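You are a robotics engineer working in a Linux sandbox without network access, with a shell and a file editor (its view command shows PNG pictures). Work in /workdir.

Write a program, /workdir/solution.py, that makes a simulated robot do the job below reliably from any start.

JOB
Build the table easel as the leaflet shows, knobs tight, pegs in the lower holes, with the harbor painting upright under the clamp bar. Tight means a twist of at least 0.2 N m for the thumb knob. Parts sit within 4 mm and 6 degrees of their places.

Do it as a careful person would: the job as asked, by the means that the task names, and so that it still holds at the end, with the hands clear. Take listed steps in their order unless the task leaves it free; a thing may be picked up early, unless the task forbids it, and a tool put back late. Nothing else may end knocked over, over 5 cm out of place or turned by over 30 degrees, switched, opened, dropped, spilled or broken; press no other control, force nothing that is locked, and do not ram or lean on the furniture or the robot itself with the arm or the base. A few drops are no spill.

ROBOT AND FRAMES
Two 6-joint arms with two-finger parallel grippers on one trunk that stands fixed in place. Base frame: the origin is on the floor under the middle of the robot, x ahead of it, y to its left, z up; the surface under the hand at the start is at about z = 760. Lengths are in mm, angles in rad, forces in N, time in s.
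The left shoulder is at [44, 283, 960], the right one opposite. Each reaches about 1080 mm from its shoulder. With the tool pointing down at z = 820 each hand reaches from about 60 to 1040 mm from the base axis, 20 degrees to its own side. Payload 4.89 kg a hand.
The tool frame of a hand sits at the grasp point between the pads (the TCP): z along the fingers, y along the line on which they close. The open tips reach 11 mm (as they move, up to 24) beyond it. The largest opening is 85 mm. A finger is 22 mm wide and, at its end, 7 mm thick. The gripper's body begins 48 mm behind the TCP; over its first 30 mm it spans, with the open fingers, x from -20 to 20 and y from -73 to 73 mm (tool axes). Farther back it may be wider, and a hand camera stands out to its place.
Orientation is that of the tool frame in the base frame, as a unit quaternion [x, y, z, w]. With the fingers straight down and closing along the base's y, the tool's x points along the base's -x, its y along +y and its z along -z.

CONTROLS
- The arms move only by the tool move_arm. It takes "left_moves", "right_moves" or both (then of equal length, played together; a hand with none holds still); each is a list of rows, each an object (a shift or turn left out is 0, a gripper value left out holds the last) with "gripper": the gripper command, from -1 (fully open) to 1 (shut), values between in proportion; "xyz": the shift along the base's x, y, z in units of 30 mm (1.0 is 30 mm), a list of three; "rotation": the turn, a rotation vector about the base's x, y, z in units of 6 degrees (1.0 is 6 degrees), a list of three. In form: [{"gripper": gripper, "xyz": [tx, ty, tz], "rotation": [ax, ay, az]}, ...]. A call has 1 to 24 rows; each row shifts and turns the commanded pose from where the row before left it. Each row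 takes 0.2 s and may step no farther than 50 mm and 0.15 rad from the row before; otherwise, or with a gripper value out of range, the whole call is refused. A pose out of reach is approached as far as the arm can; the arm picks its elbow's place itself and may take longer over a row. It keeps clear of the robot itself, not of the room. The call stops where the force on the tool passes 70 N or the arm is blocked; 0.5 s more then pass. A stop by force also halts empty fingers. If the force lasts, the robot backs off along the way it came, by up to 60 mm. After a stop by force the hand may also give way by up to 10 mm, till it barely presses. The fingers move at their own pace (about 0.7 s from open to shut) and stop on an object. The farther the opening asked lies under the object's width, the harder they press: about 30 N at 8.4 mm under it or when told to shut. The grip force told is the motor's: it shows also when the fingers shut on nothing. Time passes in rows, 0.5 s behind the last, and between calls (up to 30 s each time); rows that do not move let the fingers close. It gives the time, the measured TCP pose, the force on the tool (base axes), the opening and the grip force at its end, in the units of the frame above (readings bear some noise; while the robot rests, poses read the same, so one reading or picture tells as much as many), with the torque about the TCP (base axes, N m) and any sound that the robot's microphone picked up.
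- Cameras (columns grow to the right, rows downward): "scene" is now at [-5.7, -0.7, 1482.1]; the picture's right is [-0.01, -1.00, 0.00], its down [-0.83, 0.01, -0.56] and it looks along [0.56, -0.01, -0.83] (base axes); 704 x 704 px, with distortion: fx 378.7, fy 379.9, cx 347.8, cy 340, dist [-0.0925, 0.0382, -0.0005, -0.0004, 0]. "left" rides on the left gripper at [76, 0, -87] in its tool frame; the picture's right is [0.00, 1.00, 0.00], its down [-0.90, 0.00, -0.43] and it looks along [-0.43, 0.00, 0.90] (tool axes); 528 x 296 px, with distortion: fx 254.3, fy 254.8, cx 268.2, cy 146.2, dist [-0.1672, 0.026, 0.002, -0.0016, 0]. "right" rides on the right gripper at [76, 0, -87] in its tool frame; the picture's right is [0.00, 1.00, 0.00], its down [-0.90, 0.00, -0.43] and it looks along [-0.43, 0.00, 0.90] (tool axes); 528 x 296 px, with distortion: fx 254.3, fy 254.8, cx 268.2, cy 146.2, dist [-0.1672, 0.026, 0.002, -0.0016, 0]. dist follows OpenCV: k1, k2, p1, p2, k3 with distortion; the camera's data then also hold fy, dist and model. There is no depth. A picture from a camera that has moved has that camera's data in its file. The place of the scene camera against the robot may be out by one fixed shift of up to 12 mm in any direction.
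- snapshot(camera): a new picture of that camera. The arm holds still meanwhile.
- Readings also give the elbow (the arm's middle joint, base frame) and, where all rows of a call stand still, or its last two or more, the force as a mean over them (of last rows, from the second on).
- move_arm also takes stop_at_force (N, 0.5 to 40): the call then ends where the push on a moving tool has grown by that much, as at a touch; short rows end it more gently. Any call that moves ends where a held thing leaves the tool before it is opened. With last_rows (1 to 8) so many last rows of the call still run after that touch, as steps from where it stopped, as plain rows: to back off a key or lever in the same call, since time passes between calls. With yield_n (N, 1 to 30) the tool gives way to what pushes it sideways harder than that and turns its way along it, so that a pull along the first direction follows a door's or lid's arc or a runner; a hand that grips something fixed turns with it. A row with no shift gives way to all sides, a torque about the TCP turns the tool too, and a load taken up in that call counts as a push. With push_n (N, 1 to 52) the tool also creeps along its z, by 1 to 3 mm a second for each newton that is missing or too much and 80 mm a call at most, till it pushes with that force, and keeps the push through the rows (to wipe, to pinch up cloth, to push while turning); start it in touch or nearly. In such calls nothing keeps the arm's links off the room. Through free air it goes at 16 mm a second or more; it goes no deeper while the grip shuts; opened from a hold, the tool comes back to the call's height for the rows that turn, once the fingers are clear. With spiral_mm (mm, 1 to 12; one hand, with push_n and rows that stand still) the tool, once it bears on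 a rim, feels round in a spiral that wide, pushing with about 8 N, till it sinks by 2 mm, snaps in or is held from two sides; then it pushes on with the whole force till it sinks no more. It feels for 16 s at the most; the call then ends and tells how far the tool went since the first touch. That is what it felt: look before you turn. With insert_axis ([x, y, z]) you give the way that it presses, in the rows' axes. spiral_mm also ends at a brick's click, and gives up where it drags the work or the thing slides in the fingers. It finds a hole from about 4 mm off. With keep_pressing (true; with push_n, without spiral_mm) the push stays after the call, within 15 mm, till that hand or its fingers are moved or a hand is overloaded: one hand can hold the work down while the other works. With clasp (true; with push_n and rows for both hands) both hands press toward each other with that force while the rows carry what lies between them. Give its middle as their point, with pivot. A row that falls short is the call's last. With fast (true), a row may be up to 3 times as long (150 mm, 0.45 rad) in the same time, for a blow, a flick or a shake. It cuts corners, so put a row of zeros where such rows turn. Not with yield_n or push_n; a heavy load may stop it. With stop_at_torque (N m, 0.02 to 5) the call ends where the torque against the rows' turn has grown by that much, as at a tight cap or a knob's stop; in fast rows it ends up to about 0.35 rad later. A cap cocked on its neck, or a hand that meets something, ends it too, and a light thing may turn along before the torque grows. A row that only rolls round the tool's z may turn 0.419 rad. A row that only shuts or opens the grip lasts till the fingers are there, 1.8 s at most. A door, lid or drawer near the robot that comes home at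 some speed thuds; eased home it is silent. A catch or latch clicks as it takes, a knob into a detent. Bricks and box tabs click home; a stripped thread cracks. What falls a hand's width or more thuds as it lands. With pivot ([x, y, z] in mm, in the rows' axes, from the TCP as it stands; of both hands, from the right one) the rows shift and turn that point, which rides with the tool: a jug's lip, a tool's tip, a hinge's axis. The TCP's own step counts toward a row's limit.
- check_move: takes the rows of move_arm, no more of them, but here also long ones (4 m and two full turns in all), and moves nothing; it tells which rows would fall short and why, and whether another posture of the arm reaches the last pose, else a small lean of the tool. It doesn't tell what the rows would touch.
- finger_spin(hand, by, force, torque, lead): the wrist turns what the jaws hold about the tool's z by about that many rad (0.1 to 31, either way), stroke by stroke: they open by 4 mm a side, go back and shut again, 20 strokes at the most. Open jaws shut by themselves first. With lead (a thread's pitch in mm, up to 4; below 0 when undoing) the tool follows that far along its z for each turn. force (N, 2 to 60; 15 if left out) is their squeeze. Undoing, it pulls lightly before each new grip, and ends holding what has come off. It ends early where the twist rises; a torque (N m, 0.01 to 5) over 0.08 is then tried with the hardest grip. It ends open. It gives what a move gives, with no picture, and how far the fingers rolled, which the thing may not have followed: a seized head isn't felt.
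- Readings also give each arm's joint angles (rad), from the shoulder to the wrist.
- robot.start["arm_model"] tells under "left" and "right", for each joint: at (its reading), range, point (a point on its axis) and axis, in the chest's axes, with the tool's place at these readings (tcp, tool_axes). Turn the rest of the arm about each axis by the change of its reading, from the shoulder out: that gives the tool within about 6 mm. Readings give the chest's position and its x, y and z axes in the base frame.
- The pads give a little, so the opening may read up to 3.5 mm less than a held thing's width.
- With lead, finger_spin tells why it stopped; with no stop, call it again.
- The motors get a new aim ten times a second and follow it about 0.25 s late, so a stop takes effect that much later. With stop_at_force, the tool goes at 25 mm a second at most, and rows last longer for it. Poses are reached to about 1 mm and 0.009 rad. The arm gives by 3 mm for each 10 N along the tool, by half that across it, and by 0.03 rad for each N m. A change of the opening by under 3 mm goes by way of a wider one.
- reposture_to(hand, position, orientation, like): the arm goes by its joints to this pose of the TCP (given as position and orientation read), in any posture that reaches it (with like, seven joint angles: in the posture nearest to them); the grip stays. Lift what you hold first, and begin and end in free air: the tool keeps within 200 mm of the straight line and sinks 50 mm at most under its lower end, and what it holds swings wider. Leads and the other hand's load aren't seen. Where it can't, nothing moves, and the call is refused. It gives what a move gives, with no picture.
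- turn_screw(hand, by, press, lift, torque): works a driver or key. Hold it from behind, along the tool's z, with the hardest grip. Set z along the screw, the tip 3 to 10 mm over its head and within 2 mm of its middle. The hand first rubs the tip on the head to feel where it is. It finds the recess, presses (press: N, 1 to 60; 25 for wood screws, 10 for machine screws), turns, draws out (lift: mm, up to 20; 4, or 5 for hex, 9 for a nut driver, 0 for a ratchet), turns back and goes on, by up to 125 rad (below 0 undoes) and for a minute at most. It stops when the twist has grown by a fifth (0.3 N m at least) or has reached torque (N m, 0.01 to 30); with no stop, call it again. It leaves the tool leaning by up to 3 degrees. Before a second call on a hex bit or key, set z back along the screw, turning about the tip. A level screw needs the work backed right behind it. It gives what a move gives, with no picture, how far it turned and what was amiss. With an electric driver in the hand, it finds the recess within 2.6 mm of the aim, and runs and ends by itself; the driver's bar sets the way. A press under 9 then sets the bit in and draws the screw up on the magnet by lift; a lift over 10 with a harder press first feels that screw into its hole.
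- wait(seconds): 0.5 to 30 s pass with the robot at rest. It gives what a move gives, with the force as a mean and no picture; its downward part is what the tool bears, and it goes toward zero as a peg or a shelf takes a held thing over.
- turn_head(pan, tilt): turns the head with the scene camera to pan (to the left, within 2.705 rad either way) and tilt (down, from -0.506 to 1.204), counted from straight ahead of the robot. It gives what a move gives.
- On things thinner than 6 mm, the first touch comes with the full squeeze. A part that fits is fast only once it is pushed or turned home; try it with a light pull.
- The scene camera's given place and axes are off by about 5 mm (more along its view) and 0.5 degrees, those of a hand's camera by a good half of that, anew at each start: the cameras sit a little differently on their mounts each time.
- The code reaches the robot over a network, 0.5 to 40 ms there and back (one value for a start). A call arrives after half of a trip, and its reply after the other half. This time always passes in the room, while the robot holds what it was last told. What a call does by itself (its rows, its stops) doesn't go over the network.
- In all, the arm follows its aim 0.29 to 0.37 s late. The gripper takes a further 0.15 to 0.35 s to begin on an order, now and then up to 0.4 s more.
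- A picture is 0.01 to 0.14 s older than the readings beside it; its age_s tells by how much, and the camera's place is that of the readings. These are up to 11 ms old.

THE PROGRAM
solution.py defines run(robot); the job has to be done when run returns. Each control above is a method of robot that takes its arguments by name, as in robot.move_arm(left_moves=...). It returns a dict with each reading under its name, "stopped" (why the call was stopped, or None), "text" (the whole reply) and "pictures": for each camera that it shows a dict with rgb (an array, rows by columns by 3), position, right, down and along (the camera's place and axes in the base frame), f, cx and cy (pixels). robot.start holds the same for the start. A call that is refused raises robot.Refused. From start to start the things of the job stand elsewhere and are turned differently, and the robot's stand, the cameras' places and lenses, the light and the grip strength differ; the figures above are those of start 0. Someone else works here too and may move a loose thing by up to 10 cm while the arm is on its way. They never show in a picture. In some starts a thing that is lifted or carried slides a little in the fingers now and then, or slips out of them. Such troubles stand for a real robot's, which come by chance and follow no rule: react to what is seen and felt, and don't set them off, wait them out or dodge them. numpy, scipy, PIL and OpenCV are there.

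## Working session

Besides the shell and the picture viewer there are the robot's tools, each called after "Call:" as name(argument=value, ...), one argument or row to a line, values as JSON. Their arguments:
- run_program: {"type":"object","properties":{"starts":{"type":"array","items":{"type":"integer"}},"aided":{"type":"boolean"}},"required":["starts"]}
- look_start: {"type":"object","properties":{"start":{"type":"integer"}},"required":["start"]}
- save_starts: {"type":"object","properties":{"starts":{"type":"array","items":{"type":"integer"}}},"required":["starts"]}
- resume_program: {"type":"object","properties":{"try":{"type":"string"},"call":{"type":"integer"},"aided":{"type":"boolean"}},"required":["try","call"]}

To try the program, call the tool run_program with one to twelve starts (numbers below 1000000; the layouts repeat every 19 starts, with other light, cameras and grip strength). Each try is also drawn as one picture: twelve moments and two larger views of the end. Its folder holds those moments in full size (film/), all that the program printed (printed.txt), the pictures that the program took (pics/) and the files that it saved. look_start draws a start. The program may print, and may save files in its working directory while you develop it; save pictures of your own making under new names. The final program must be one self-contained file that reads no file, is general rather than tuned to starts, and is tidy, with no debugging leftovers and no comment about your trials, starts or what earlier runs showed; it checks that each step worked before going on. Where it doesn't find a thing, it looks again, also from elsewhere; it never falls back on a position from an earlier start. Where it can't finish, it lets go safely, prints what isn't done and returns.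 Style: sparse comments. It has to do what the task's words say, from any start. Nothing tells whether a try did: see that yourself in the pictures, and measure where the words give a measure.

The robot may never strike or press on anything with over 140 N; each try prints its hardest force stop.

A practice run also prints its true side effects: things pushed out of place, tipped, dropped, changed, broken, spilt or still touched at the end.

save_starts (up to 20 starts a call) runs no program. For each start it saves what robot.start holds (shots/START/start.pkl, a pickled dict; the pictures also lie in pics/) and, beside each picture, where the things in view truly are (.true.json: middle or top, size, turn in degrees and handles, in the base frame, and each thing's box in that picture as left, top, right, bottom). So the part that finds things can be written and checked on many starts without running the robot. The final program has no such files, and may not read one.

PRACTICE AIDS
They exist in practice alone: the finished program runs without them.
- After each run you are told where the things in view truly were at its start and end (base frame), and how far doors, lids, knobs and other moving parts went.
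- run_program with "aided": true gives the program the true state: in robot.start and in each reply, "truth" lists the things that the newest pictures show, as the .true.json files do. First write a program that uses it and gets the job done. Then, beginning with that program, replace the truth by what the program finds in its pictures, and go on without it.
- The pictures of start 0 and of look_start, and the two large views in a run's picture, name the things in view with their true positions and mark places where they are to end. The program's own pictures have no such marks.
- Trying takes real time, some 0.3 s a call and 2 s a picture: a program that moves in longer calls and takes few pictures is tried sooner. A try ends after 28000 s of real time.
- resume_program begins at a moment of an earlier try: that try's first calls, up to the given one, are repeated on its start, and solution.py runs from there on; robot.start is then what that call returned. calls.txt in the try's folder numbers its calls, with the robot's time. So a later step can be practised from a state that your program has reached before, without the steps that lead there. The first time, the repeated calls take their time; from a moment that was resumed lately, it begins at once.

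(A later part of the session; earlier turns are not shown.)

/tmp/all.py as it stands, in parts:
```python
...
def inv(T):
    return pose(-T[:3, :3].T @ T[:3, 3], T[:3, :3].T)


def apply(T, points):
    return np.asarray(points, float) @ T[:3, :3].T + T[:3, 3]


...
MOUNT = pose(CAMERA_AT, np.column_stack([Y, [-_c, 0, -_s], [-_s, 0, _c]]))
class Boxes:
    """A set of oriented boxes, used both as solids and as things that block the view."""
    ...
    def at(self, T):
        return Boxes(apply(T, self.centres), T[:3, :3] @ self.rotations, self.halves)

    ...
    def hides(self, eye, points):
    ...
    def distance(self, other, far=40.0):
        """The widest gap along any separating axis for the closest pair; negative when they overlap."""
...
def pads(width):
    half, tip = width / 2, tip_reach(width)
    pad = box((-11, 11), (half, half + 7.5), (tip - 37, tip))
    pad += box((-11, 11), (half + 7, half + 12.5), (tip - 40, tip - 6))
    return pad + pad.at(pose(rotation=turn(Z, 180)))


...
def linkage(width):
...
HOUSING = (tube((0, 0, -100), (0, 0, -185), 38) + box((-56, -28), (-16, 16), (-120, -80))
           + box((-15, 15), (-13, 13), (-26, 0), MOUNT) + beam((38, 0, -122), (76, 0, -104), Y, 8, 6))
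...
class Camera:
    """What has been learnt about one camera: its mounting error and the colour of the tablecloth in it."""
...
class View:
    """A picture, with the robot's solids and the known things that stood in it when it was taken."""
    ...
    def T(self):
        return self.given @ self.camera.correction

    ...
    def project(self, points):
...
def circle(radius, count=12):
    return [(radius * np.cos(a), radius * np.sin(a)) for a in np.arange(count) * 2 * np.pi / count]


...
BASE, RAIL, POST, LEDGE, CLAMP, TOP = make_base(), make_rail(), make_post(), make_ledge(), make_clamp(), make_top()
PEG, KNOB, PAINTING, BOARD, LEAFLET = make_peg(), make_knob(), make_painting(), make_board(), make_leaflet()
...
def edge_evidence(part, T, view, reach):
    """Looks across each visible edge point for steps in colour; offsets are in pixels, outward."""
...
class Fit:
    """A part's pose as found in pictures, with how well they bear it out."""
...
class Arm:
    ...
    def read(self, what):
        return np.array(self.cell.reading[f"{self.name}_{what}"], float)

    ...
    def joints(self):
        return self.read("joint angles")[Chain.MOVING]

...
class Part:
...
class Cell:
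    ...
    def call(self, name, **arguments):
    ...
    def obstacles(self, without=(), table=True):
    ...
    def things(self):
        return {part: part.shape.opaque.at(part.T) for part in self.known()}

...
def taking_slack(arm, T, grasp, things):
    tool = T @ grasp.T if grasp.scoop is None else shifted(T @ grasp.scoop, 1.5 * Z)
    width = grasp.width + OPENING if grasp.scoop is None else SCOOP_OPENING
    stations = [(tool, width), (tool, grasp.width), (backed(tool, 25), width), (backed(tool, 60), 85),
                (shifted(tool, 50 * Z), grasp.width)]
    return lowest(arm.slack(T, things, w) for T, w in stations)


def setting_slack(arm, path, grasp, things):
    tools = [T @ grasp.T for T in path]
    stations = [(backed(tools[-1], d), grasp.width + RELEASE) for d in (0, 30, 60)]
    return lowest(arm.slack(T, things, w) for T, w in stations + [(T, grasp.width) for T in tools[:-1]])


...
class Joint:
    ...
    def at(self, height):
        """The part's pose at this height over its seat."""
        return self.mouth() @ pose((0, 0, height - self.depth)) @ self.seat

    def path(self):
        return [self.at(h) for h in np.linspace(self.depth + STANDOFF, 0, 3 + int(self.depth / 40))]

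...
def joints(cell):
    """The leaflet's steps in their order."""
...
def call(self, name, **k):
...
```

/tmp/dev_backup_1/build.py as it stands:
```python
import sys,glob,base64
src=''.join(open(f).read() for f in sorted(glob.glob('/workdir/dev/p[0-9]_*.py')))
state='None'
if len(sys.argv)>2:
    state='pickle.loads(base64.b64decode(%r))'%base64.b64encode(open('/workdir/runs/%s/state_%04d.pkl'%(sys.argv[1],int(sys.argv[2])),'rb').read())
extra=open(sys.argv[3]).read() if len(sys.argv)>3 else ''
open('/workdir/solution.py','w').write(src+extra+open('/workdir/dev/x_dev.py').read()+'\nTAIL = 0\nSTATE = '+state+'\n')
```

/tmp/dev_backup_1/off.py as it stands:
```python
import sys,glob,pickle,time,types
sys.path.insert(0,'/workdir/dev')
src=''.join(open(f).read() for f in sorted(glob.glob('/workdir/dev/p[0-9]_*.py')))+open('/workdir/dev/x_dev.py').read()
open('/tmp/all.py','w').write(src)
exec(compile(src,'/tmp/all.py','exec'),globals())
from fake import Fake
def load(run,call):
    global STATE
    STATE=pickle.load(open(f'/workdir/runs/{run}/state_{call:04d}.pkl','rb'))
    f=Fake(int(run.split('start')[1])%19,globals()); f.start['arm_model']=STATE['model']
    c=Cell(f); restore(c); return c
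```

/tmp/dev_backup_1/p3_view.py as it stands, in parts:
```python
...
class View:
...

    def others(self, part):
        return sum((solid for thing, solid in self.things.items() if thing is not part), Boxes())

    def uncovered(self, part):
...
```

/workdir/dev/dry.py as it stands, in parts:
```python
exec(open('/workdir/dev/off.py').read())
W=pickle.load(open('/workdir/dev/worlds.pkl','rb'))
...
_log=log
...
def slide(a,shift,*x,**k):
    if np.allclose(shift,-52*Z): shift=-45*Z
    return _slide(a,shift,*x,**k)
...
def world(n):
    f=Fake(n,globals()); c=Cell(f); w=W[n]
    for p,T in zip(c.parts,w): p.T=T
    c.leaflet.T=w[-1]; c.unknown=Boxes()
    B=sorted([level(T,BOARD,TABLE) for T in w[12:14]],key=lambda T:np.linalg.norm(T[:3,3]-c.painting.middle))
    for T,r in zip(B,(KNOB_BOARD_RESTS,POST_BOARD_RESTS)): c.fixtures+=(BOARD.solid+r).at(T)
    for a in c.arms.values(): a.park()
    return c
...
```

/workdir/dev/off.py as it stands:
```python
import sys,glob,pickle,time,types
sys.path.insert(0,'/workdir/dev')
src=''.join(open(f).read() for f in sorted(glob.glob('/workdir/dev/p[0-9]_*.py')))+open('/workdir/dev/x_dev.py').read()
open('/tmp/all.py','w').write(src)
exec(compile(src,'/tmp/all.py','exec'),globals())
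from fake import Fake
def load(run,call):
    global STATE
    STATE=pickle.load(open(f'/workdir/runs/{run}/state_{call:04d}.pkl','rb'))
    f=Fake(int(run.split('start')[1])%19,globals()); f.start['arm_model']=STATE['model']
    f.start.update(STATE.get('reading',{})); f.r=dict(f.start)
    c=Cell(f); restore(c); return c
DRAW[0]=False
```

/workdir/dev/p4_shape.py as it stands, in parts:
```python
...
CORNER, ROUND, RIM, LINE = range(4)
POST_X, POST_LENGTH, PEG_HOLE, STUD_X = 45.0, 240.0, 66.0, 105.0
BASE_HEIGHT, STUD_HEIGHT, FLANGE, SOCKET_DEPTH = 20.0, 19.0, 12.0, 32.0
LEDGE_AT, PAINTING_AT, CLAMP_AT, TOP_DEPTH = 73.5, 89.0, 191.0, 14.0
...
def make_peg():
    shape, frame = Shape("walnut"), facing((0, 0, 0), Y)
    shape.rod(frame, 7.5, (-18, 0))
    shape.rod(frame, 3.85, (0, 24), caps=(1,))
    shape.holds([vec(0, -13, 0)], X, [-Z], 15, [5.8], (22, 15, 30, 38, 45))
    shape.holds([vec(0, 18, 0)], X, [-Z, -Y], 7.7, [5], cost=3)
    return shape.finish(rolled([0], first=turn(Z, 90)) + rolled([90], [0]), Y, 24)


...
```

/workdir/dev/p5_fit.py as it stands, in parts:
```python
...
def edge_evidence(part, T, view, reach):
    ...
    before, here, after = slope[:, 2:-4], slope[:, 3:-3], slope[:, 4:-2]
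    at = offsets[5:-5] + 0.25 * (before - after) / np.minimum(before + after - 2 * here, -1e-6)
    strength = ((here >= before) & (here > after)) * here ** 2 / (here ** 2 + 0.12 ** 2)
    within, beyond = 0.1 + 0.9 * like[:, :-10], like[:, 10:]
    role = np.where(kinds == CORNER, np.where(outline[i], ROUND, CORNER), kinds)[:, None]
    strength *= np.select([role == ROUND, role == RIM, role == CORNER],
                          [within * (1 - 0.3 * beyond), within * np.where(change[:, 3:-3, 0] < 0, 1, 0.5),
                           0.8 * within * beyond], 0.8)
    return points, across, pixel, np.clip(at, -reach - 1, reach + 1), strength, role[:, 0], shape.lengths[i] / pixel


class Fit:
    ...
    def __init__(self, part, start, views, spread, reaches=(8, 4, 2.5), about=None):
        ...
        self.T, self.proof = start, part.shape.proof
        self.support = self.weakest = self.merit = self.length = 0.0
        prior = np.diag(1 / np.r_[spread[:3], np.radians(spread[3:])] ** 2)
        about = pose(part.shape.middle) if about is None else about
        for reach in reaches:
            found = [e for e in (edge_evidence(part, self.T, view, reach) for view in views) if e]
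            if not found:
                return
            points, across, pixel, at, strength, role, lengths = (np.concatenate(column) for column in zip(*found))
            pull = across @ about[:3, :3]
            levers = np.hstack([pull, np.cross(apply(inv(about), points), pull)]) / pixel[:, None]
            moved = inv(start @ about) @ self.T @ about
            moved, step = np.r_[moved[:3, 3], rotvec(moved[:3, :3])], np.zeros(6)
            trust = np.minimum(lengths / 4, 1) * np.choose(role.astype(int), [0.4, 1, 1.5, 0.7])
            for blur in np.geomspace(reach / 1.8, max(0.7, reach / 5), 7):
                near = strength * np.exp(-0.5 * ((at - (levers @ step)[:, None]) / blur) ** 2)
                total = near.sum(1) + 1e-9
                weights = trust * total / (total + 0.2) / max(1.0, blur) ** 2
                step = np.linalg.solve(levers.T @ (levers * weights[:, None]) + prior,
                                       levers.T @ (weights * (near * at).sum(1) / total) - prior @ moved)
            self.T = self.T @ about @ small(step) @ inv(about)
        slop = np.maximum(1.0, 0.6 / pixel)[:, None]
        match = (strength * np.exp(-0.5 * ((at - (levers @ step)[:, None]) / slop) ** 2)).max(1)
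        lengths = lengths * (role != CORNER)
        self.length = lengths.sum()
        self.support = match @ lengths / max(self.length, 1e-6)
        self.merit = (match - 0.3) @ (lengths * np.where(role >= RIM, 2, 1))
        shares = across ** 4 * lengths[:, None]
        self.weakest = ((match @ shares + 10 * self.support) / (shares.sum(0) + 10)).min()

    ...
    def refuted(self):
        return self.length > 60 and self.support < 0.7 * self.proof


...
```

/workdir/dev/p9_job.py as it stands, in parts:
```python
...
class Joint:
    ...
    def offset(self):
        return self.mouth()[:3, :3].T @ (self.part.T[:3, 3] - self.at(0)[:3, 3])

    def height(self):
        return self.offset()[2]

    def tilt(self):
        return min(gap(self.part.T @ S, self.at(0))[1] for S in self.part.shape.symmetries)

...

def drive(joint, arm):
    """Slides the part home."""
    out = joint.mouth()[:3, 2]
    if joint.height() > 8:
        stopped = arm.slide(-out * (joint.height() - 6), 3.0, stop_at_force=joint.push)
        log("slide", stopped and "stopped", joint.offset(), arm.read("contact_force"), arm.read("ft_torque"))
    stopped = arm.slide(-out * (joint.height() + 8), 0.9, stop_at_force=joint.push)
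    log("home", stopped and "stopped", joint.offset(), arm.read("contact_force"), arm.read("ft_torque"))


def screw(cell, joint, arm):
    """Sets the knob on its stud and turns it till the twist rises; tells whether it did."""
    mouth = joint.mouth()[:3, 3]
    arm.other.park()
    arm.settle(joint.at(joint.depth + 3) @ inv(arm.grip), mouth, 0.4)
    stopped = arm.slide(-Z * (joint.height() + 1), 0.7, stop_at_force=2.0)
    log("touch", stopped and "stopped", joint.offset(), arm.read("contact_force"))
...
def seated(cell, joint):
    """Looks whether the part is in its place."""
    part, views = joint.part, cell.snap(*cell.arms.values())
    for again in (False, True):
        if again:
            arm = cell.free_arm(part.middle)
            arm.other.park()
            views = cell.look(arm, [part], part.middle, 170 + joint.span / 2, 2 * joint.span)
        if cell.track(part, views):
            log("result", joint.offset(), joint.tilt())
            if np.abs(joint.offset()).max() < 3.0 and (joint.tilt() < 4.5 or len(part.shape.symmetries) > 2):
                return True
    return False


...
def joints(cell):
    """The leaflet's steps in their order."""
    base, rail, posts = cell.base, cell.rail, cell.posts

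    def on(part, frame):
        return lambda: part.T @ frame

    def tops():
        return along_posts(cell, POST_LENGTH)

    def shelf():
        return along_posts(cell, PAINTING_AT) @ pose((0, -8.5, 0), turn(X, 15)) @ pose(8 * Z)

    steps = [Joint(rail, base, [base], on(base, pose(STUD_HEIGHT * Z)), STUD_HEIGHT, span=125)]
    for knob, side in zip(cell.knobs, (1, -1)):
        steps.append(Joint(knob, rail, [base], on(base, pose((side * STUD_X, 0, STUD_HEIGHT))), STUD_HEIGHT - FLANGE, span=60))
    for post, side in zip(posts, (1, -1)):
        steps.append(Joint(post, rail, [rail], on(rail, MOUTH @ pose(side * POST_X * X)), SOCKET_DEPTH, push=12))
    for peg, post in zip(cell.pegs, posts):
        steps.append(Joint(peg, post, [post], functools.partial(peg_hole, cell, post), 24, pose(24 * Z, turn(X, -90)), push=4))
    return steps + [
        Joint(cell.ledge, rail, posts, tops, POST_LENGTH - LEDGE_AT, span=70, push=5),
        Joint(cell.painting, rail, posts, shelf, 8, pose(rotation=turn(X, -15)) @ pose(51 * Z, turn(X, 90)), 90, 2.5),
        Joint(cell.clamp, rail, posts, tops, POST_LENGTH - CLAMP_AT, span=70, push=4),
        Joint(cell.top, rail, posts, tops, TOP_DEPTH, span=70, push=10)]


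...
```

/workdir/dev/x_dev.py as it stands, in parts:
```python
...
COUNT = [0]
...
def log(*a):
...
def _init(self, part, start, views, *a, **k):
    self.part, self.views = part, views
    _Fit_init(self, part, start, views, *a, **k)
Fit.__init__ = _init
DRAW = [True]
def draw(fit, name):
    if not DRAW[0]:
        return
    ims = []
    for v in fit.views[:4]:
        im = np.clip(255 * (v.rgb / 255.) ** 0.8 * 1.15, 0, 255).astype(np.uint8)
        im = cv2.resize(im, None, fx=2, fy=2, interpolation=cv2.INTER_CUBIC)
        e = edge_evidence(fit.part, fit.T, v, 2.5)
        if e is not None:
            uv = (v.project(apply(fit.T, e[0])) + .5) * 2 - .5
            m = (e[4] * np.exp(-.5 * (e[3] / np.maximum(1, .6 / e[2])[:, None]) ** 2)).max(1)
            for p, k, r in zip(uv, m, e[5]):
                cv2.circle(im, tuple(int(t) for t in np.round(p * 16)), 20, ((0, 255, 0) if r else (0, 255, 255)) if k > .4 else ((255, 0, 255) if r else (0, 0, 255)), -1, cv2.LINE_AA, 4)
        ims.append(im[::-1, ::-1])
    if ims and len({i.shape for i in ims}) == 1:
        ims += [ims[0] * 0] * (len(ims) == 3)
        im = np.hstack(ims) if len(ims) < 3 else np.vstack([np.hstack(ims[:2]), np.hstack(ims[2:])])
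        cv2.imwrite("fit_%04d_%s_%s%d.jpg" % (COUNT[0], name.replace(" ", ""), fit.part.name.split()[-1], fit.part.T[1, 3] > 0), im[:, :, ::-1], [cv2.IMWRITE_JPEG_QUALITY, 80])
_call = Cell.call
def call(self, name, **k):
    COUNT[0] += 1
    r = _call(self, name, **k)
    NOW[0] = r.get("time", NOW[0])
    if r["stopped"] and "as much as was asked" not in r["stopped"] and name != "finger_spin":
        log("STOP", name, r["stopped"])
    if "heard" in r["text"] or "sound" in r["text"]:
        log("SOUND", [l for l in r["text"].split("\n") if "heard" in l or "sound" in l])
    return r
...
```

Call:
resume_program(
  try="006_start0",
  call=317,
)

```text
start 0: the program ran to its end; ended at 1098 s after 74 calls; force stops 0; side effects: none; picture: runs/010_start0/film.png
truly, at the start (base frame, mm): easel base middle [660.0, -2.0, 779.0], turned -81.0 degrees; socket rail middle [752.0, 318.0, 796.0], turned -92.0 degrees; easel post middle [572.0, 324.0, 783.0], turned -92.0 degrees; stop peg middle [621.0, -364.0, 775.0], turned -90.0 degrees; easel post middle [625.0, 322.0, 783.0], turned -92.0 degrees; stop peg middle [621.0, -414.0, 775.0], turned -90.0 degrees; easel ledge middle [685.0, 320.0, 787.0], turned -92.0 degrees; harbor painting middle [736.0, -250.0, 782.0], turned -90.0 degrees; clamp bar middle [642.0, -250.0, 780.0], turned -90.0 degrees; top rail middle [583.0, -250.0, 787.0], turned -90.0 degrees; thumb knob middle [724.0, -518.0, 770.0], turned 167.0 degrees; thumb knob middle [644.0, -480.0, 770.0], turned -20.0 degrees; easel post board middle [663.0, 321.0, 768.0], turned -92.0 degrees; easel knob board middle [678.0, -300.0, 770.0], turned -90.0 degrees; easel leaflet middle [922.0, 0.0, 895.0], turned -90.0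 degrees
truly, at the end (base frame, mm): easel base middle [657.0, -2.0, 779.0], turned -80.0 degrees; socket rail middle [657.0, -2.0, 808.0], turned -80.0 degrees; easel post middle [572.0, 324.0, 783.0], turned -92.0 degrees; stop peg middle [621.0, -364.0, 775.0], turned -90.0 degrees; easel post middle [688.0, -43.0, 912.0], turned 9.0 degrees; stop peg middle [621.0, -414.0, 775.0], turned -90.0 degrees; easel ledge middle [685.0, 320.0, 787.0], turned -92.0 degrees; harbor painting middle [736.0, -250.0, 782.0], turned -90.0 degrees; clamp bar middle [642.0, -250.0, 780.0], turned -90.0 degrees; top rail middle [583.0, -250.0, 787.0], turned -90.0 degrees; thumb knob middle [639.0, 102.0, 802.0], turned 61.0 degrees; thumb knob middle [675.0, -105.0, 802.0], turned -73.0 degrees; easel leaflet middle [922.0, 0.0, 895.0], turned -90.0 degrees; easel knob board middle [678.0, -300.0, 770.0], turned -90.0 degrees; easel post board middle [663.0, 321.0, 768.0], turned -92.0 degrees
truly, parts that move: watercolour set lid turns from 0 (shut) to 184 (open) degrees: -0 at the start, -0 to -0 on the way, -0 at the end
[318 962s] == checkpoint post
[326 984s] track socket rail sup 0.45 weak 0.43 len 2081 d=[-1.9 -2.7 -0.6] r=[ 1.  -0.1  0.3]
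[334 1002s] track post sup 0.87 weak 0.83 len 1276 d=[ 0.7 -0.1  0.3] r=[ 0.  -0.2  1.8]
[334 1002s] plan post left 0.58 0.00 [  0.  -16.5 149.5] r=[-90.7  90.7  52.4] None
[338 1012s] last look post sup 0.92 weak 0.92 len 636 d=[-0.3  0.4  0. ] r=[ 0.  -0.1 -0.1]
[342 1016s] last look post sup 0.91 weak 0.91 len 642 d=[ 0.1  0.5 -0.1] r=[0.1 0.  0. ]
[347 1024s] descent None [1.45 0.4 ]
[350 1027s] shut 21.90 22 [0.5 0.3 1.2]
[353 1031s] == checkpoint lifted post
[361 1051s] grip post sup 0.76 weak 0.72 len 666 d=[-0.5 -2.3 -0.6] r=[-0.7  0.  -0.5]
[361 1051s] still socket rail sup 0.57 weak 0.49 len 689 d=[0.1 0.6 0.2] r=[-0.   0.   0.1]
[361 1051s] align 3.12 [-1.72 -3.47 41.56] 1.01
[366 1056s] grip post sup 0.78 weak 0.68 len 788 d=[ 0.1  0.3 -0. ] r=[-0.  -0.1 -0.4]
[366 1056s] still socket rail sup 0.58 weak 0.51 len 646 d=[ 0. -0. -0.] r=[-0.1 -0.   0. ]
[366 1056s] align 0.23 [0.   0.2  8.46] 0.64
[367 1058s] == checkpoint aligned post
[372 1065s] enter 0.00 0 stopped [ 0.45  0.5  -5.13] [ 0.2 -0.7  0.1] [-0.13  0.02 -0.03]
[373 1068s] slide None [0.01 0.33 9.72] [1.2 0.2 6.8] [-0.13 -0.02 -0.14]
[374 1071s] home stopped [-0.08  1.71  4.41] [ 3.  -1.8  0.2] [-0.24 -0.02 -0.02]
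[382 1078s] track post sup 0.69 weak 0.23 len 933 d=[ 1.  -2.3 -0.9] r=[-2.   0.4 -3.1]
[391 1098s] track post sup 0.75 weak 0.73 len 998 d=[ 2.4 -2.8 -8. ] r=[-1.9  0.1 -3.4]
[391 1098s] result [ 2.16 -1.01 -3.7 ] 3.77
Traceback (most recent call last):
  File "solution.py", line 2059, in run
    _run(robot)
  File "solution.py", line 1948, in run
    mount(cell, joint)
  File "solution.py", line 1876, in mount
    raise Trouble(f"the {part.name} is not in its place")
<run_path>.Trouble: the post is not in its place

[391 1098s] cpu 15.82
```

```bash
cd /workdir; tail -25 /tmp/bash_jobs.1000/6e50e273379a/stdout; tail -5 /tmp/bash_jobs.1000/6e50e273379a/stderr; cd runs/010_start0; ls *.jpg; cat > /workdir/dev/st.py <<'EOF'
import cv2,sys,numpy as np
# st.py scale files...  (stack vertically into /tmp/m.png)
ims=[cv2.imread(f) for f in sys.argv[2:]]; W=max(i.shape[1] for i in ims); sc=float(sys.argv[1]); out=[]
for f,i in zip(sys.argv[2:],ims):
    i=cv2.copyMakeBorder(i,0,4,0,W-i.shape[1],0); cv2.putText(i,f.split('/')[-1],(6,26),0,0.9,(0,255,255),2); out.append(i)
cv2.imwrite('/tmp/m.png',cv2.resize(np.vstack(out),None,fx=sc,fy=sc,interpolation=cv2.INTER_AREA))
EOF
python /workdir/dev/st.py 0.75 fit_0326* fit_0366_grip* fit_0391*
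```

```text
4 -89.99568185141399 [875.04  43.07 760.3 ]
6 -90.06041796826815 [827.13 101.77 759.78]
7 -89.83825105614123 [875.48  51.39 761.08]
11 -90.02334760337132 [825.86  50.39 760.74]
12 -89.93979409628437 [877.81   5.64 759.08]
13 -90.21048076528824 [875.42  99.79 761.08]
14 -90.18092497637369 [877.42  89.7  761.09]
16 -89.97308995835948 [872.67  -6.88 760.4 ]
17 -89.97116284278324 [876.25  46.15 759.14]
18 -89.98173118803543 [825.14 -50.8  761.15]
[6 0s] plan socket rail left 1.30 0.00 [ 0.   6.1 49.7] r=[  0.  179.  -18.8] None
[35 0s] plan knob right 1.77 0.00 [ 0.  0. 33.] r=[180.   0.   0.] None
[62 0s] plan knob right 1.77 0.00 [ 0.  0. 33.] r=[  0. 180.   0.] None
[92 0s] plan post left 0.92 0.00 [  0.  -16.5 149.5] r=[-90.7  90.7  52.4] None
[121 0s] plan post left 1.24 3.17 [  0.  -21.5  92.4] r=[-90.7  90.7  52.4] None
[150 0s] plan peg right 0.99 0.00 [  0.  -21.5  21. ] r=[-115.2  115.2   22.4] None
Trying again: the peg cannot be grasped where it lies.
4 FAILED at peg Traceback (most recent call last):
  File "/workdir/dev/dry.py", line 51, in <module>
    mount(c,j)
    ~~~~~^^^^^
  File "/tmp/all.py", line 1876, in mount
    raise Trouble(f"the {part.name} is not in its place")
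Trouble: the peg is not in its place

fit_0326_track_rail0.jpg
fit_0334_track_post1.jpg
fit_0338_lastlook_post1.jpg
fit_0342_lastlook_post1.jpg
fit_0361_grip_post0.jpg
fit_0361_still_rail0.jpg
fit_0366_grip_post0.jpg
fit_0366_still_rail0.jpg
fit_0382_track_post0.jpg
fit_0391_track_post0.jpg
```

View /tmp/m.png

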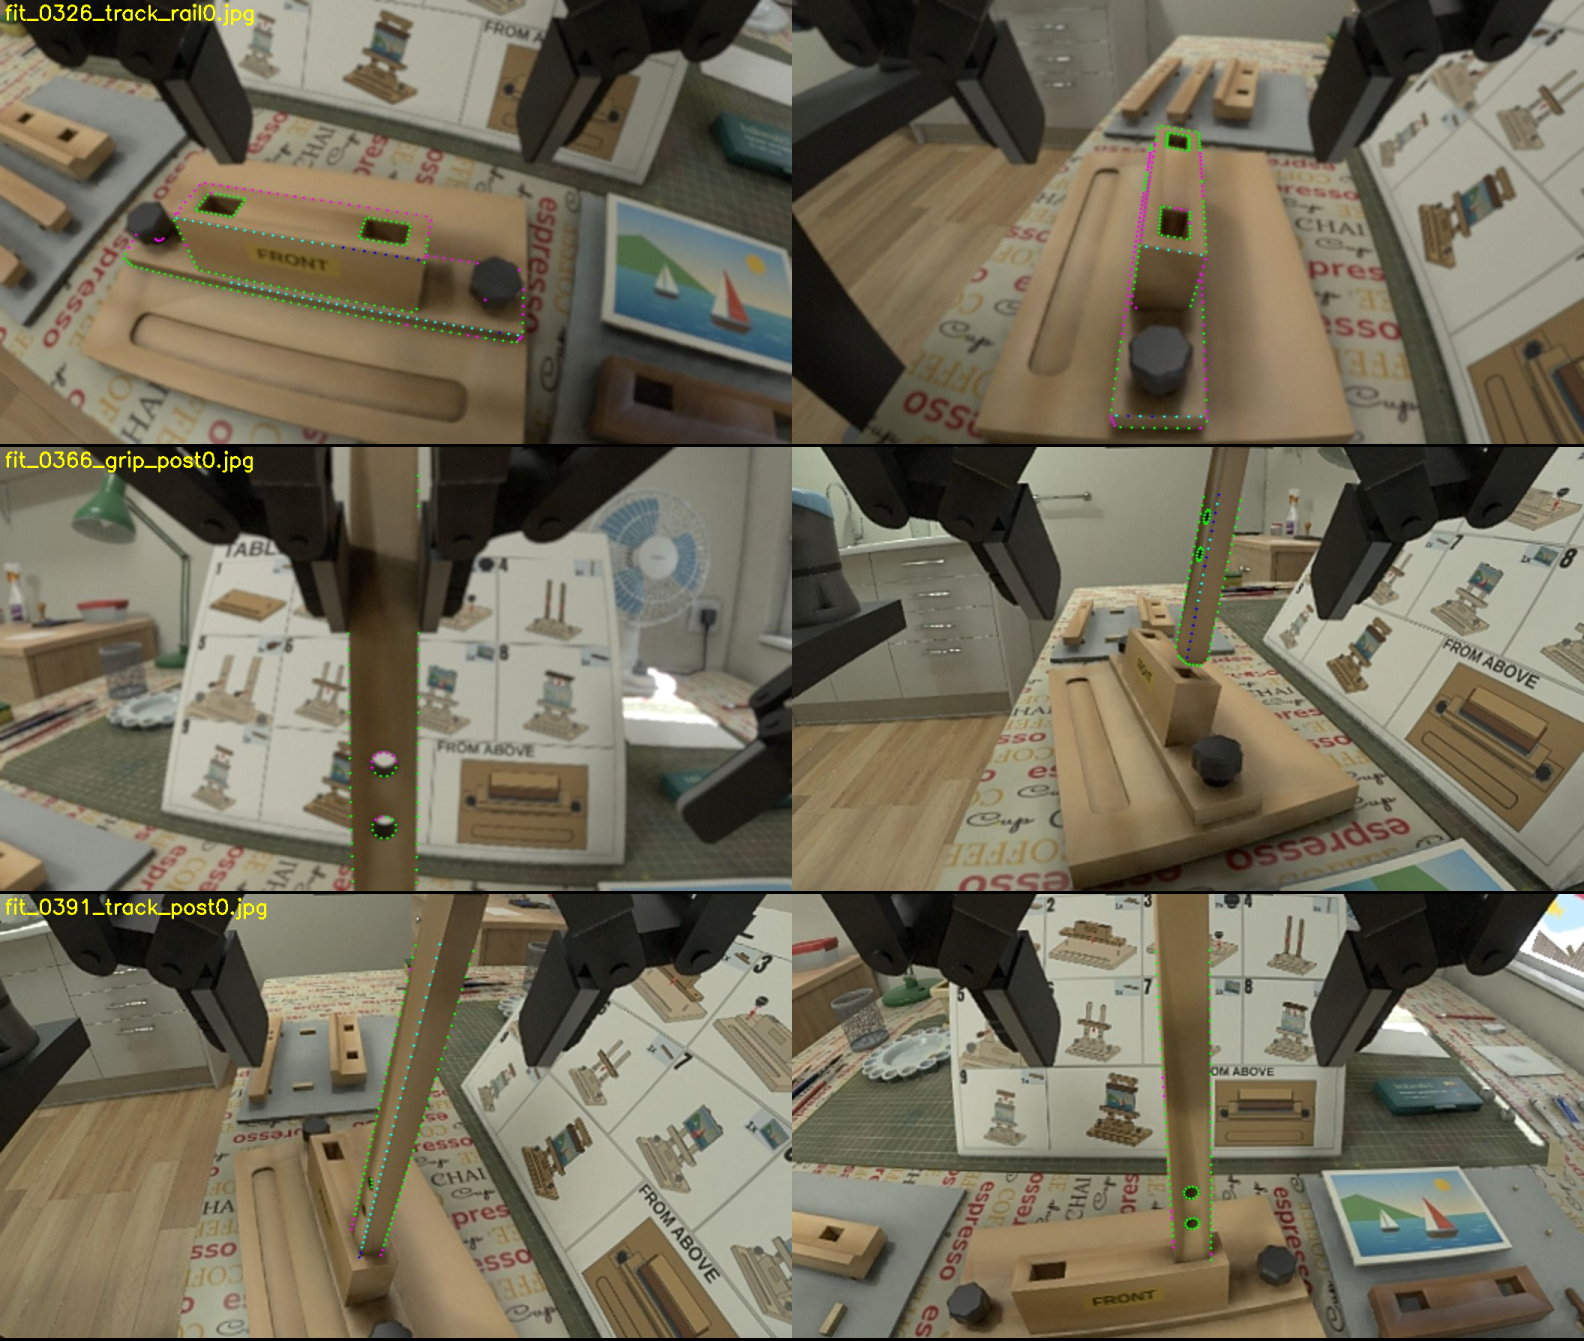

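```bash
cd /workdir && python - <<'EOF'
f='/workdir/dev/x_dev.py'; s=open(f).read()
s=s.replace("    self.part, self.views = part, views\n","    self.part, self.views, self.args = part, views, (start, a, k)\n")
s=s.replace('''    ims = []
    for v in fit.views[:4]:''','''    P = CELL[0].parts
    if fit.part in P:
        pickle.dump(dict(part=P.index(fit.part), T=fit.T, args=fit.args, views=[(v.given, vars(v.camera), vars(v.blockers), {P.index(p): vars(b) for p, b in v.things.items() if p in P}) for v in fit.views]),
                    open("fit_%04d_%s_%d.pkl" % (COUNT[0], name.replace(" ", ""), P.index(fit.part)), "wb"))
    ims = []
    for v in fit.views[:4]:''')
s=s.replace('''"fit_%04d_%s_%s%d.jpg" % (COUNT[0], name.replace(" ", ""), fit.part.name.split()[-1], fit.part.T[1, 3] > 0)''','''"fit_%04d_%s_%d.jpg" % (COUNT[0], name.replace(" ", ""), P.index(fit.part) if fit.part in P else 99)''')
s=s.replace("DRAW = [True]","DRAW, CELL = [True], [None]").replace("    COUNT[0] += 1\n","    COUNT[0] += 1\n    CELL[0] = self\n")
open(f,'w').write(s)
f='/workdir/dev/off.py'; s=open(f).read()
s+='''
import json,os
def picture(f):
    d=json.load(open(f[:-4]+'.json')); d['rgb']=cv2.imread(f)[:,:,::-1].copy(); return d
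PARTS=[Part(n,s) for n,s in [('base',BASE),('rail',RAIL),('ledge',LEDGE),('post',POST),('post',POST),('top',TOP),('clamp',CLAMP),('painting',PAINTING),('peg',PEG),('peg',PEG),('knob',KNOB),('knob',KNOB)]]
def load_fit(f):
    d=pickle.load(open(f,'rb')); run=os.path.dirname(f); vs=[]
    idx={g[:-5]+'.png':np.array(json.load(open(g))['position']) for g in sorted(glob.glob(run+'/pics/*.json')) if 'true' not in g}
    last=''
    for given,cam,bl,th in d['views']:
        c=Camera(); vars(c).update(cam)
        cand=[g for g in idx if np.linalg.norm(idx[g]-given[:3,3])<1e-3]
        for g in cand:
            v=View(picture(g),c,Boxes(**bl),{PARTS[i]:Boxes(**b) for i,b in th.items()}); v.file=g; v.cam=g.split('_')[-1][:-4]
            v.cands=cand
            if len(d['views'])>0 and 'sums' in d and abs(v.rgb.sum()-d['sums'][len(vs)])<1: break
        vs.append(v)
    p=PARTS[d['part']]; p.T=d['T']
    return p,vs,d['args']
def show(p,T,vs,f='/tmp/m.png',sc=2):
    ims=[]
    for v in vs:
        im=cv2.resize(np.clip(255*(v.rgb/255.)**0.8*1.15,0,255).astype(np.uint8),None,fx=sc,fy=sc,interpolation=cv2.INTER_CUBIC)
        e=edge_evidence(p,T,v,2.5)
        if e is not None:
            uv=(v.project(apply(T,e[0]))+.5)*sc-.5
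            m=(e[4]*np.exp(-.5*(e[3]/np.maximum(1,.6/e[2])[:,None])**2)).max(1)
            for q,k,r in zip(uv,m,e[5]): cv2.circle(im,tuple(int(t) for t in np.round(q*16)),20,((0,255,0) if r else (0,255,255)) if k>.4 else ((255,0,255) if r else (0,0,255)),-1,cv2.LINE_AA,4)
        ims.append(im[::-1,::-1])
    ims+=[ims[0]*0]*(len(ims)%2)
    cv2.imwrite(f,np.vstack([np.hstack(ims[i:i+2]) for i in range(0,len(ims),2)])[:,:,::-1])
'''
open(f,'w').write(s)
f='/workdir/dev/x_dev.py'; s=open(f).read()
s=s.replace("T=fit.T, args=fit.args,","T=fit.T, args=fit.args, sums=[v.rgb.sum() for v in fit.views],")
open(f,'w').write(s)
EOF
ls runs/010_start0/pics/*.png | xargs -n1 basename | tail -22 | tr '\n' ' '
cat > /tmp/t.py <<'EOF'
exec(open('/workdir/dev/off.py').read())
c=load('010_start0',367)
fs=sorted(glob.glob('/workdir/runs/010_start0/pics/*t.png'))[-16:]
post=c.posts[0]; log(post.T,c.rail.T,c.base.T)
V={}
for f in fs:
    cam=f.split('_')[-1][:-4]; v=View(picture(f),c.arms[cam].camera,Boxes(),c.things()); v.blockers=(pads(85)+linkage(85)).at(v.given@inv(MOUNT)); v.things.pop(post)
    fit=Fit(c.rail,c.rail.T,[v],(2,2,.3,.3,.3,1)); b=Fit(c.base,c.base.T,[v],(2,2,.3,.3,.3,1))
    log(f[-13:],v.eye,fit,c.rail.T,b,c.base.T)
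EOF
OMP_NUM_THREADS=1 python /tmp/t.py
```

```text
371_left.png 375_left.png 379_left.png 383_left.png 388_left.png 392_left.png 410_left.png 411_right.png 415_left.png 416_right.png 427_right.png 432_left.png 433_right.png 438_right.png 442_right.png [367 0s] [671.5 -44.9 839.1] r=[ -9.4   7.8 -80.7] [656.6  -1.8 778.7] r=[  0.8  -0.7 -80.4] [659.   -3.3 779.1] r=[  0.2  -0.1 -80.8]
[367 0s] /371_left.png [571.24 -84.2  984.63] sup 0.48 weak 0.41 len 1030 d=[-0.2 -0.6 -0.2] r=[-0.1  0.1  0.1] sup 0.65 weak 0.61 len 1117 d=[-2.1 -2.  -0.2] r=[0.1 0.1 0.3]
[367 0s] /375_left.png [ 698.5  -190.5   945.13] sup 0.43 weak 0.39 len 1044 d=[-0.4 -0.5 -0.3] r=[ 0.3  0.2 -0.3] sup 0.62 weak 0.58 len 1022 d=[-1.6 -2.1  0. ] r=[-0.1 -0.   0.3]
[367 0s] /379_left.png [635.22 271.08 982.65] sup 0.00 weak 0.00 len 0 d=[0. 0. 0.] r=[0. 0. 0.] sup 0.00 weak 0.00 len 0 d=[0. 0. 0.] r=[0. 0. 0.]
[367 0s] /383_left.png [469.03 377.78 909.43] sup 0.56 weak 0.55 len 233 d=[ 1.3 -0.5  0.1] r=[ 0.  -0.1 -0.1] sup 0.52 weak 0.47 len 218 d=[ 1.7 -2.3  0. ] r=[ 0.2  0.  -0.2]
[367 0s] /388_left.png [621.76 284.07 958.23] sup 0.00 weak 0.00 len 0 d=[0. 0. 0.] r=[0. 0. 0.] sup 0.00 weak 0.00 len 0 d=[0. 0. 0.] r=[0. 0. 0.]
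[367 0s] /392_left.png [622.86 297.77 934.03] sup 0.00 weak 0.00 len 0 d=[0. 0. 0.] r=[0. 0. 0.] sup 0.00 weak 0.00 len 0 d=[0. 0. 0.] r=[0. 0. 0.]
[367 0s] /410_left.png [ 577.21  -61.13 1021.46] sup 0.00 weak 0.00 len 0 d=[0. 0. 0.] r=[0. 0. 0.] sup 0.00 weak 0.00 len 0 d=[0. 0. 0.] r=[0. 0. 0.]
[367 0s] 411_right.png [ 625.66 -271.13  924.22] sup 0.57 weak 0.49 len 686 d=[-0.  0.  0.] r=[-0.  0. -0.] sup 0.65 weak 0.64 len 999 d=[-2.7 -1.7  0. ] r=[ 0.1 -0.   0.4]
[367 0s] /415_left.png [573.82 -63.89 987.39] sup 0.00 weak 0.00 len 0 d=[0. 0. 0.] r=[0. 0. 0.] sup 0.00 weak 0.00 len 0 d=[0. 0. 0.] r=[0. 0. 0.]
[367 0s] 416_right.png [ 625.66 -271.13  924.22] sup 0.55 weak 0.50 len 686 d=[-0. -0. -0.] r=[-0.  0.  0.] sup 0.62 weak 0.57 len 999 d=[-2.8 -1.7  0.1] r=[0.1 0.  0.4]
[367 0s] 427_right.png [ 625.66 -271.23  924.22] sup 0.54 weak 0.50 len 686 d=[ 0.  -0.1  0. ] r=[-0.  0. -0.] sup 0.62 weak 0.57 len 999 d=[-2.8 -1.8  0.1] r=[0.1 0.  0.4]
[367 0s] /432_left.png [520.42 -72.87 990.59] sup 0.40 weak 0.39 len 202 d=[ 1.  -1.2 -0.1] r=[ 0.  -0.   0.5] sup 0.67 weak 0.65 len 251 d=[-1.5 -2.6 -0.1] r=[-0.1  0.   0.6]
[367 0s] 433_right.png [ 625.66 -271.13  924.22] sup 0.55 weak 0.50 len 686 d=[ 0.1 -0.  -0. ] r=[-0.  0. -0.] sup 0.62 weak 0.58 len 999 d=[-2.7 -1.7  0.1] r=[0.2 0.  0.4]
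[367 0s] 438_right.png [ 659.42 -188.57 1038.82] sup 0.47 weak 0.45 len 675 d=[ 1.   0.2 -0.1] r=[ 0.1  0.  -0.1] sup 0.65 weak 0.63 len 662 d=[-0.8 -1.3  0.1] r=[-0.   0.   0.4]
[367 0s] 442_right.png [ 535.69  -40.8  1042.02] sup 0.49 weak 0.42 len 692 d=[ 1.6 -0.3  0.1] r=[-0.2 -0.1  0. ] sup 0.76 weak 0.75 len 327 d=[-0.6 -2.   0. ] r=[-0.   0.   0.5]
```

```bash
cd /workdir && python - <<'EOF'
f='/workdir/dev/p3_view.py'; s=open(f).read()
s=s.replace('''    def others(self, part):
        return sum((solid for thing, solid in self.things.items() if thing is not part), Boxes())
''','''    def others(self, part, colour=None):
        return sum((solid for thing, solid in self.things.items()
                    if thing is not part and colour in (None, thing.shape.colour)), Boxes())
''')
open(f,'w').write(s)
f='/workdir/dev/p5_fit.py'; s=open(f).read()
s=s.replace('''    return points, across, pixel, np.clip(at, -reach - 1, reach + 1), strength, role[:, 0], shape.lengths[i] / pixel
''','''    behind = view.others(part, shape.colour).hides(view.eye, apply(T, points + 2 * across - 150 * sight[i]))
    telling = np.where(role[:, 0] == ROUND, 1 - 0.75 * behind, role[:, 0] != CORNER)
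    return points, across, pixel, np.clip(at, -reach - 1, reach + 1), strength, role[:, 0], shape.lengths[i] / pixel, telling
''')
s=s.replace("points, across, pixel, at, strength, role, lengths = (np.concatenate(column) for column in zip(*found))","points, across, pixel, at, strength, role, lengths, telling = map(np.concatenate, zip(*found))")
s=s.replace("        lengths = lengths * (role != CORNER)\n","        lengths = lengths * telling\n")
s=s.replace("return self.length > 60 and self.support < 0.7 * self.proof","return self.length > 60 and min(self.support, 1.7 * self.weakest) < 0.7 * self.proof")
open(f,'w').write(s)
f='/workdir/dev/p4_shape.py'; s=open(f).read()
s=s.replace("20.0, 19.0, 12.0, 32.0","20.0, 19.0, 12.0, 36.0")
open(f,'w').write(s)
EOF
OMP_NUM_THREADS=1 python /tmp/t.py | cut -c1-110 | head -3
cat > /tmp/t.py <<'EOF'
import sys; sys.argv=['x']
src=open('/workdir/dev/dry.py').read().split("if __name__")[0]; exec(src)
c=world(4); J=joints(c)
for j in J[:6]: j.part.T=j.at(0)
j=J[6]; p=j.part; th=c.obstacles(without=[p])
for q in c.parts: _log(q.name,q.middle)
for g in p.shape.grasps[:10]:
    a=c.arms['right']
    S=max(p.shape.symmetries,key=lambda S:taking_slack(a,p.T@S,g,th)); tool=p.T@S@g.T
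    _log(a.name,g.cost,g.T, taking_slack(a,p.T@S,g,th),[round(x.at(tool).distance(th),1) for x in (pads(29),pads(15),linkage(29),HOUSING)], max(setting_slack(a,[T@S for T in j.path()],g,th) for S in p.shape.symmetries))
EOF
OMP_NUM_THREADS=1 python /tmp/t.py
```

```text
[367 0s] [671.5 -44.9 839.1] r=[ -9.4   7.8 -80.7] [656.6  -1.8 778.7] r=[  0.8  -0.7 -80.4] [659.   -3.3 779.
[367 0s] /371_left.png [571.24 -84.2  984.63] sup 0.55 weak 0.51 len 429 d=[-0.2 -0.6 -0.2] r=[-0.1  0.1  0.1]
[367 0s] /375_left.png [ 698.5  -190.5   945.13] sup 0.54 weak 0.49 len 464 d=[-0.4 -0.5 -0.3] r=[ 0.3  0.2 -0
[2 0s] base [732.72  53.31 778.61]
[2 0s] socket rail [733.44  53.2  806.67]
[2 0s] ledge [750.13 350.84 787.09]
[2 0s] post [755.57   7.11 913.08]
[2 0s] post [758.71  97.06 913.33]
[2 0s] top rail [ 641.31 -177.32  782.79]
[2 0s] clamp bar [ 692.25 -199.26  778.51]
[2 0s] painting [ 785.42 -199.42  781.8 ]
[2 0s] peg [740.3    7.79 861.14]
[2 0s] peg [ 669.86 -363.57  774.59]
[2 0s] knob [729.12 -51.7  801.32]
[2 0s] knob [736.45 158.18 801.9 ]
[2 0s] right 0.00 [  0.  -21.5  21. ] r=[-115.2 -115.2  -22.4] -28.97 [np.float64(-7.2), np.float64(-4.9), np.float64(22.0), 40.0] 7.99
[2 0s] right 0.00 [  0.  -21.5  21. ] r=[-115.2  115.2   22.4] -0.37 [np.float64(-0.1), np.float64(-0.2), np.float64(30.7), 40.0] 4.08
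[2 0s] right 0.23 [  0.  -18.5  20.7] r=[-119.3 -119.3  -15.7] -28.86 [np.float64(-7.2), np.float64(-4.9), np.float64(24.4), 40.0] 3.51
[2 0s] right 0.23 [  0.  -18.5  20.7] r=[-119.3  119.3   15.7] -0.25 [np.float64(-0.1), np.float64(-0.2), np.float64(33.0), 40.0] 1.62
[2 0s] right 0.27 [  0.  -25.1  20.9] r=[-110.4 -110.4  -29.6] -39.85 [np.float64(-10.0), np.float64(-6.5), np.float64(6.8), 40.0] 9.00
[2 0s] right 0.27 [  0.  -25.1  20.9] r=[-110.4  110.4   29.6] -0.55 [np.float64(-0.1), np.float64(-0.2), np.float64(27.4), 40.0] 9.00
[2 0s] right 0.53 [  0.  -28.8  20.3] r=[-105.4 -105.4  -36.3] -22.09 [np.float64(-5.5), np.float64(-3.7), np.float64(15.0), 40.0] 9.00
[2 0s] right 0.53 [  0.  -28.8  20.3] r=[-105.4  105.4   36.3] -0.78 [np.float64(-0.2), np.float64(-0.2), np.float64(23.6), 40.0] 9.00
[2 0s] right 0.77 [  0.  -32.3  19.3] r=[-100.8 -100.8  -41.8] -22.30 [np.float64(-5.6), np.float64(-3.7), np.float64(11.5), 40.0] 9.00
[2 0s] right 0.77 [  0.  -32.3  19.3] r=[-100.8  100.8   41.8] -1.00 [np.float64(-0.3), np.float64(-0.2), np.float64(19.8), np.float64(29.4)] 9.00
```

```bash
cd /workdir && python - <<'EOF'
f='/workdir/dev/p4_shape.py'; s=open(f).read()
s=s.replace("15, [5.8], (22, 15, 30, 38, 45))","15, [5.8, 4.5, 3.2], (22, 15, 30, 38, 45))")
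open(f,'w').write(s)
f='/workdir/dev/p9_job.py'; s=open(f).read()
s=s.replace("SOCKET_DEPTH, push=12","SOCKET_DEPTH, push=20")
s=s.replace("if np.abs(joint.offset()).max() < 3.0 and (joint.tilt() < 4.5 or len(part.shape.symmetries) > 2):","if (np.abs(joint.offset()) < (4.5, 4.5, 3.0)).all() and (joint.tilt() < 6 or len(part.shape.symmetries) > 2):")
open(f,'w').write(s)
open('/workdir/dev/e_drive.py','w').write('''
def drive(joint, arm):
    out = joint.mouth()[:3, 2]
    R = joint.mouth()[:3, :3]
    for _ in range(30):
        step = 5 if joint.height() < 35 else 20
        stopped = arm.slide(-out * step, 1.0 if step == 5 else 3.0, stop_at_force=joint.push)
        arm.cell.call("wait", seconds=0.6)
        log("step", stopped and "stopped", joint.offset(), R.T @ arm.read("contact_force"), R.T @ arm.read("ft_torque"), joint.tilt())
        if stopped or joint.height() < -8:
            break
_seated = seated
def seated(cell, joint):
    log("seated", _seated(cell, joint))
    return True
''')
EOF
python dev/build.py 006_start0 317 dev/e_drive.py; (OMP_NUM_THREADS=1 nohup python dev/dry.py > /tmp/dry.txt 2>&1 &)
```

```text
(no output)
```

Call:
resume_program(
  try="006_start0",
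  call=317,
)

```text
start 0: the program ran to its end; ended at 1507 s after 322 calls; force stops 0; side effects: easel peg1 is still touched; picture: runs/011_start0/film.png
truly, at the start (base frame, mm): easel base middle [660.0, -2.0, 779.0], turned -81.0 degrees; socket rail middle [752.0, 318.0, 796.0], turned -92.0 degrees; easel post middle [572.0, 324.0, 783.0], turned -92.0 degrees; stop peg middle [621.0, -364.0, 775.0], turned -90.0 degrees; easel post middle [625.0, 322.0, 783.0], turned -92.0 degrees; stop peg middle [621.0, -414.0, 775.0], turned -90.0 degrees; easel ledge middle [685.0, 320.0, 787.0], turned -92.0 degrees; harbor painting middle [736.0, -250.0, 782.0], turned -90.0 degrees; clamp bar middle [642.0, -250.0, 780.0], turned -90.0 degrees; top rail middle [583.0, -250.0, 787.0], turned -90.0 degrees; thumb knob middle [724.0, -518.0, 770.0], turned 167.0 degrees; thumb knob middle [644.0, -480.0, 770.0], turned -20.0 degrees; easel post board middle [663.0, 321.0, 768.0], turned -92.0 degrees; easel knob board middle [678.0, -300.0, 770.0], turned -90.0 degrees; easel leaflet middle [922.0, 0.0, 895.0], turned -90.0 degrees
truly, at the end (base frame, mm): easel base middle [657.0, -2.0, 779.0], turned -80.0 degrees; socket rail middle [656.0, -2.0, 808.0], turned -80.0 degrees; easel post middle [672.0, 46.0, 912.0], turned 10.0 degrees; stop peg middle [621.0, -364.0, 775.0], turned -90.0 degrees; easel post middle [687.0, -43.0, 912.0], turned 9.0 degrees; stop peg middle [602.0, -53.0, 861.0], turned -83.0 degrees; easel ledge middle [685.0, 320.0, 787.0], turned -92.0 degrees; harbor painting middle [736.0, -250.0, 782.0], turned -90.0 degrees; clamp bar middle [642.0, -250.0, 780.0], turned -90.0 degrees; top rail middle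 [583.0, -250.0, 787.0], turned -90.0 degrees; thumb knob middle [639.0, 102.0, 802.0], turned 62.0 degrees; thumb knob middle [674.0, -105.0, 802.0], turned -73.0 degrees; easel knob board middle [678.0, -300.0, 770.0], turned -90.0 degrees; easel leaflet middle [922.0, 0.0, 895.0], turned -90.0 degrees; easel post board middle [663.0, 321.0, 768.0], turned -92.0 degrees
truly, parts that move: watercolour set lid turns from 0 (shut) to 184 (open) degrees: -0 at the start, -0 to -0 on the way, -0 at the end
 1388s] enter 0.00 0 stopped [-0.06 -0.48 -2.8 ] [-0.8 -0.2 -0.4] [0.01 0.03 0.01]
[561 1393s] enter 1.20 0 stopped [ 0.96 -0.01 -2.83] [-0.8 -0.1  0.3] [ 0.01  0.04 -0.01]
[566 1400s] enter 1.20 1 stopped [ 0.07  0.71 -2.78] [ 0.4 -0.5 -0.1] [0.06 0.03 0.02]
[572 1409s] enter 1.20 2 stopped [-0.72  1.61 -2.68] [-1.7  0.4 -0.4] [-0.05  0.03  0.02]
[575 1414s] enter 1.20 3 stopped [-0.78 -0.13 -2.65] [-1.4 -0.7  0.6] [ 0.    0.03 -0.01]
[581 1422s] enter 1.20 4 stopped [-0.39 -1.22 -2.74] [-0.2 -0.7 -0.1] [-0.02  0.06  0.  ]
[584 1427s] enter 1.20 5 stopped [-0.1  -1.33 -2.83] [-1.3  0.4  0.4] [0.05 0.05 0.01]
[589 1434s] enter 2.40 0 stopped [ 1.94 -0.92 -2.92] [-1.2 -0.6  0.4] [-0.01  0.02  0.01]
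[595 1443s] enter 2.40 1 stopped [ 1.2   1.56 -2.88] [-0.3 -0.3 -0.3] [0.02 0.05 0.02]
[598 1448s] enter 2.40 2 stopped [ 1.22  1.86 -2.91] [-0.4 -0.2  0.5] [-0.02  0.01  0.  ]
[604 1457s] enter 2.40 3 stopped [-0.5   1.73 -2.82] [-0.4  0.  -0.8] [0.03 0.03 0.06]
[610 1465s] enter 2.40 4 stopped [-2.03  1.55 -2.74] [-1.9  0.4  0.7] [0.   0.03 0.03]
[614 1471s] enter 2.40 5 stopped [-1.9   0.37 -2.87] [-1.3  0.   0.6] [-0.01  0.01  0.  ]
[618 1478s] enter 2.40 6 stopped [-1.72 -1.63 -2.87] [-0.9  0.1  0.1] [-0.03  0.04  0.01]
[624 1486s] enter 2.40 7 stopped [-1.29 -2.14 -2.72] [-0.4  0.2  0. ] [ 0.   -0.02  0.01]
[630 1494s] enter 2.40 8 stopped [ 1.09 -2.36 -3.  ] [-0.9 -1.  -0.5] [-0.01  0.06  0.01]
[636 1503s] enter 2.40 9 stopped [ 2.09 -1.65 -2.91] [-1.8  0.1 -0.5] [0.01 0.02 0.05]
Trying again: the peg did not go in.
[639 1506s] == checkpoint trouble
py", line 1871, in mount
    attach(cell, joint, fetch(cell, part, joint.path()))
  File "solution.py", line 1848, in attach
    raise Trouble(f"the {joint.part.name} did not go in")
<run_path>.Trouble: the peg did not go in

During handling of the above exception, another exception occurred:

Traceback (most recent call last):
  File "solution.py", line 2082, in run
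    _run(robot)
  File "solution.py", line 1951, in run
    mount(cell, joint)
  File "solution.py", line 1878, in mount
    free_hands(cell)
  File "solution.py", line 2076, in free_hands
    _free_hands(cell)
  File "solution.py", line 1694, in free_hands
    set_down(cell, arm, itertools.islice(free_places(cell, part, rotations, part.middle, 12), 3000))
  File "solution.py", line 1683, in set_down
    raise Trouble(f"there is no place to put the {part.name} down")
<run_path>.Trouble: there is no place to put the peg down

[639 1506s] cpu 64.53
```

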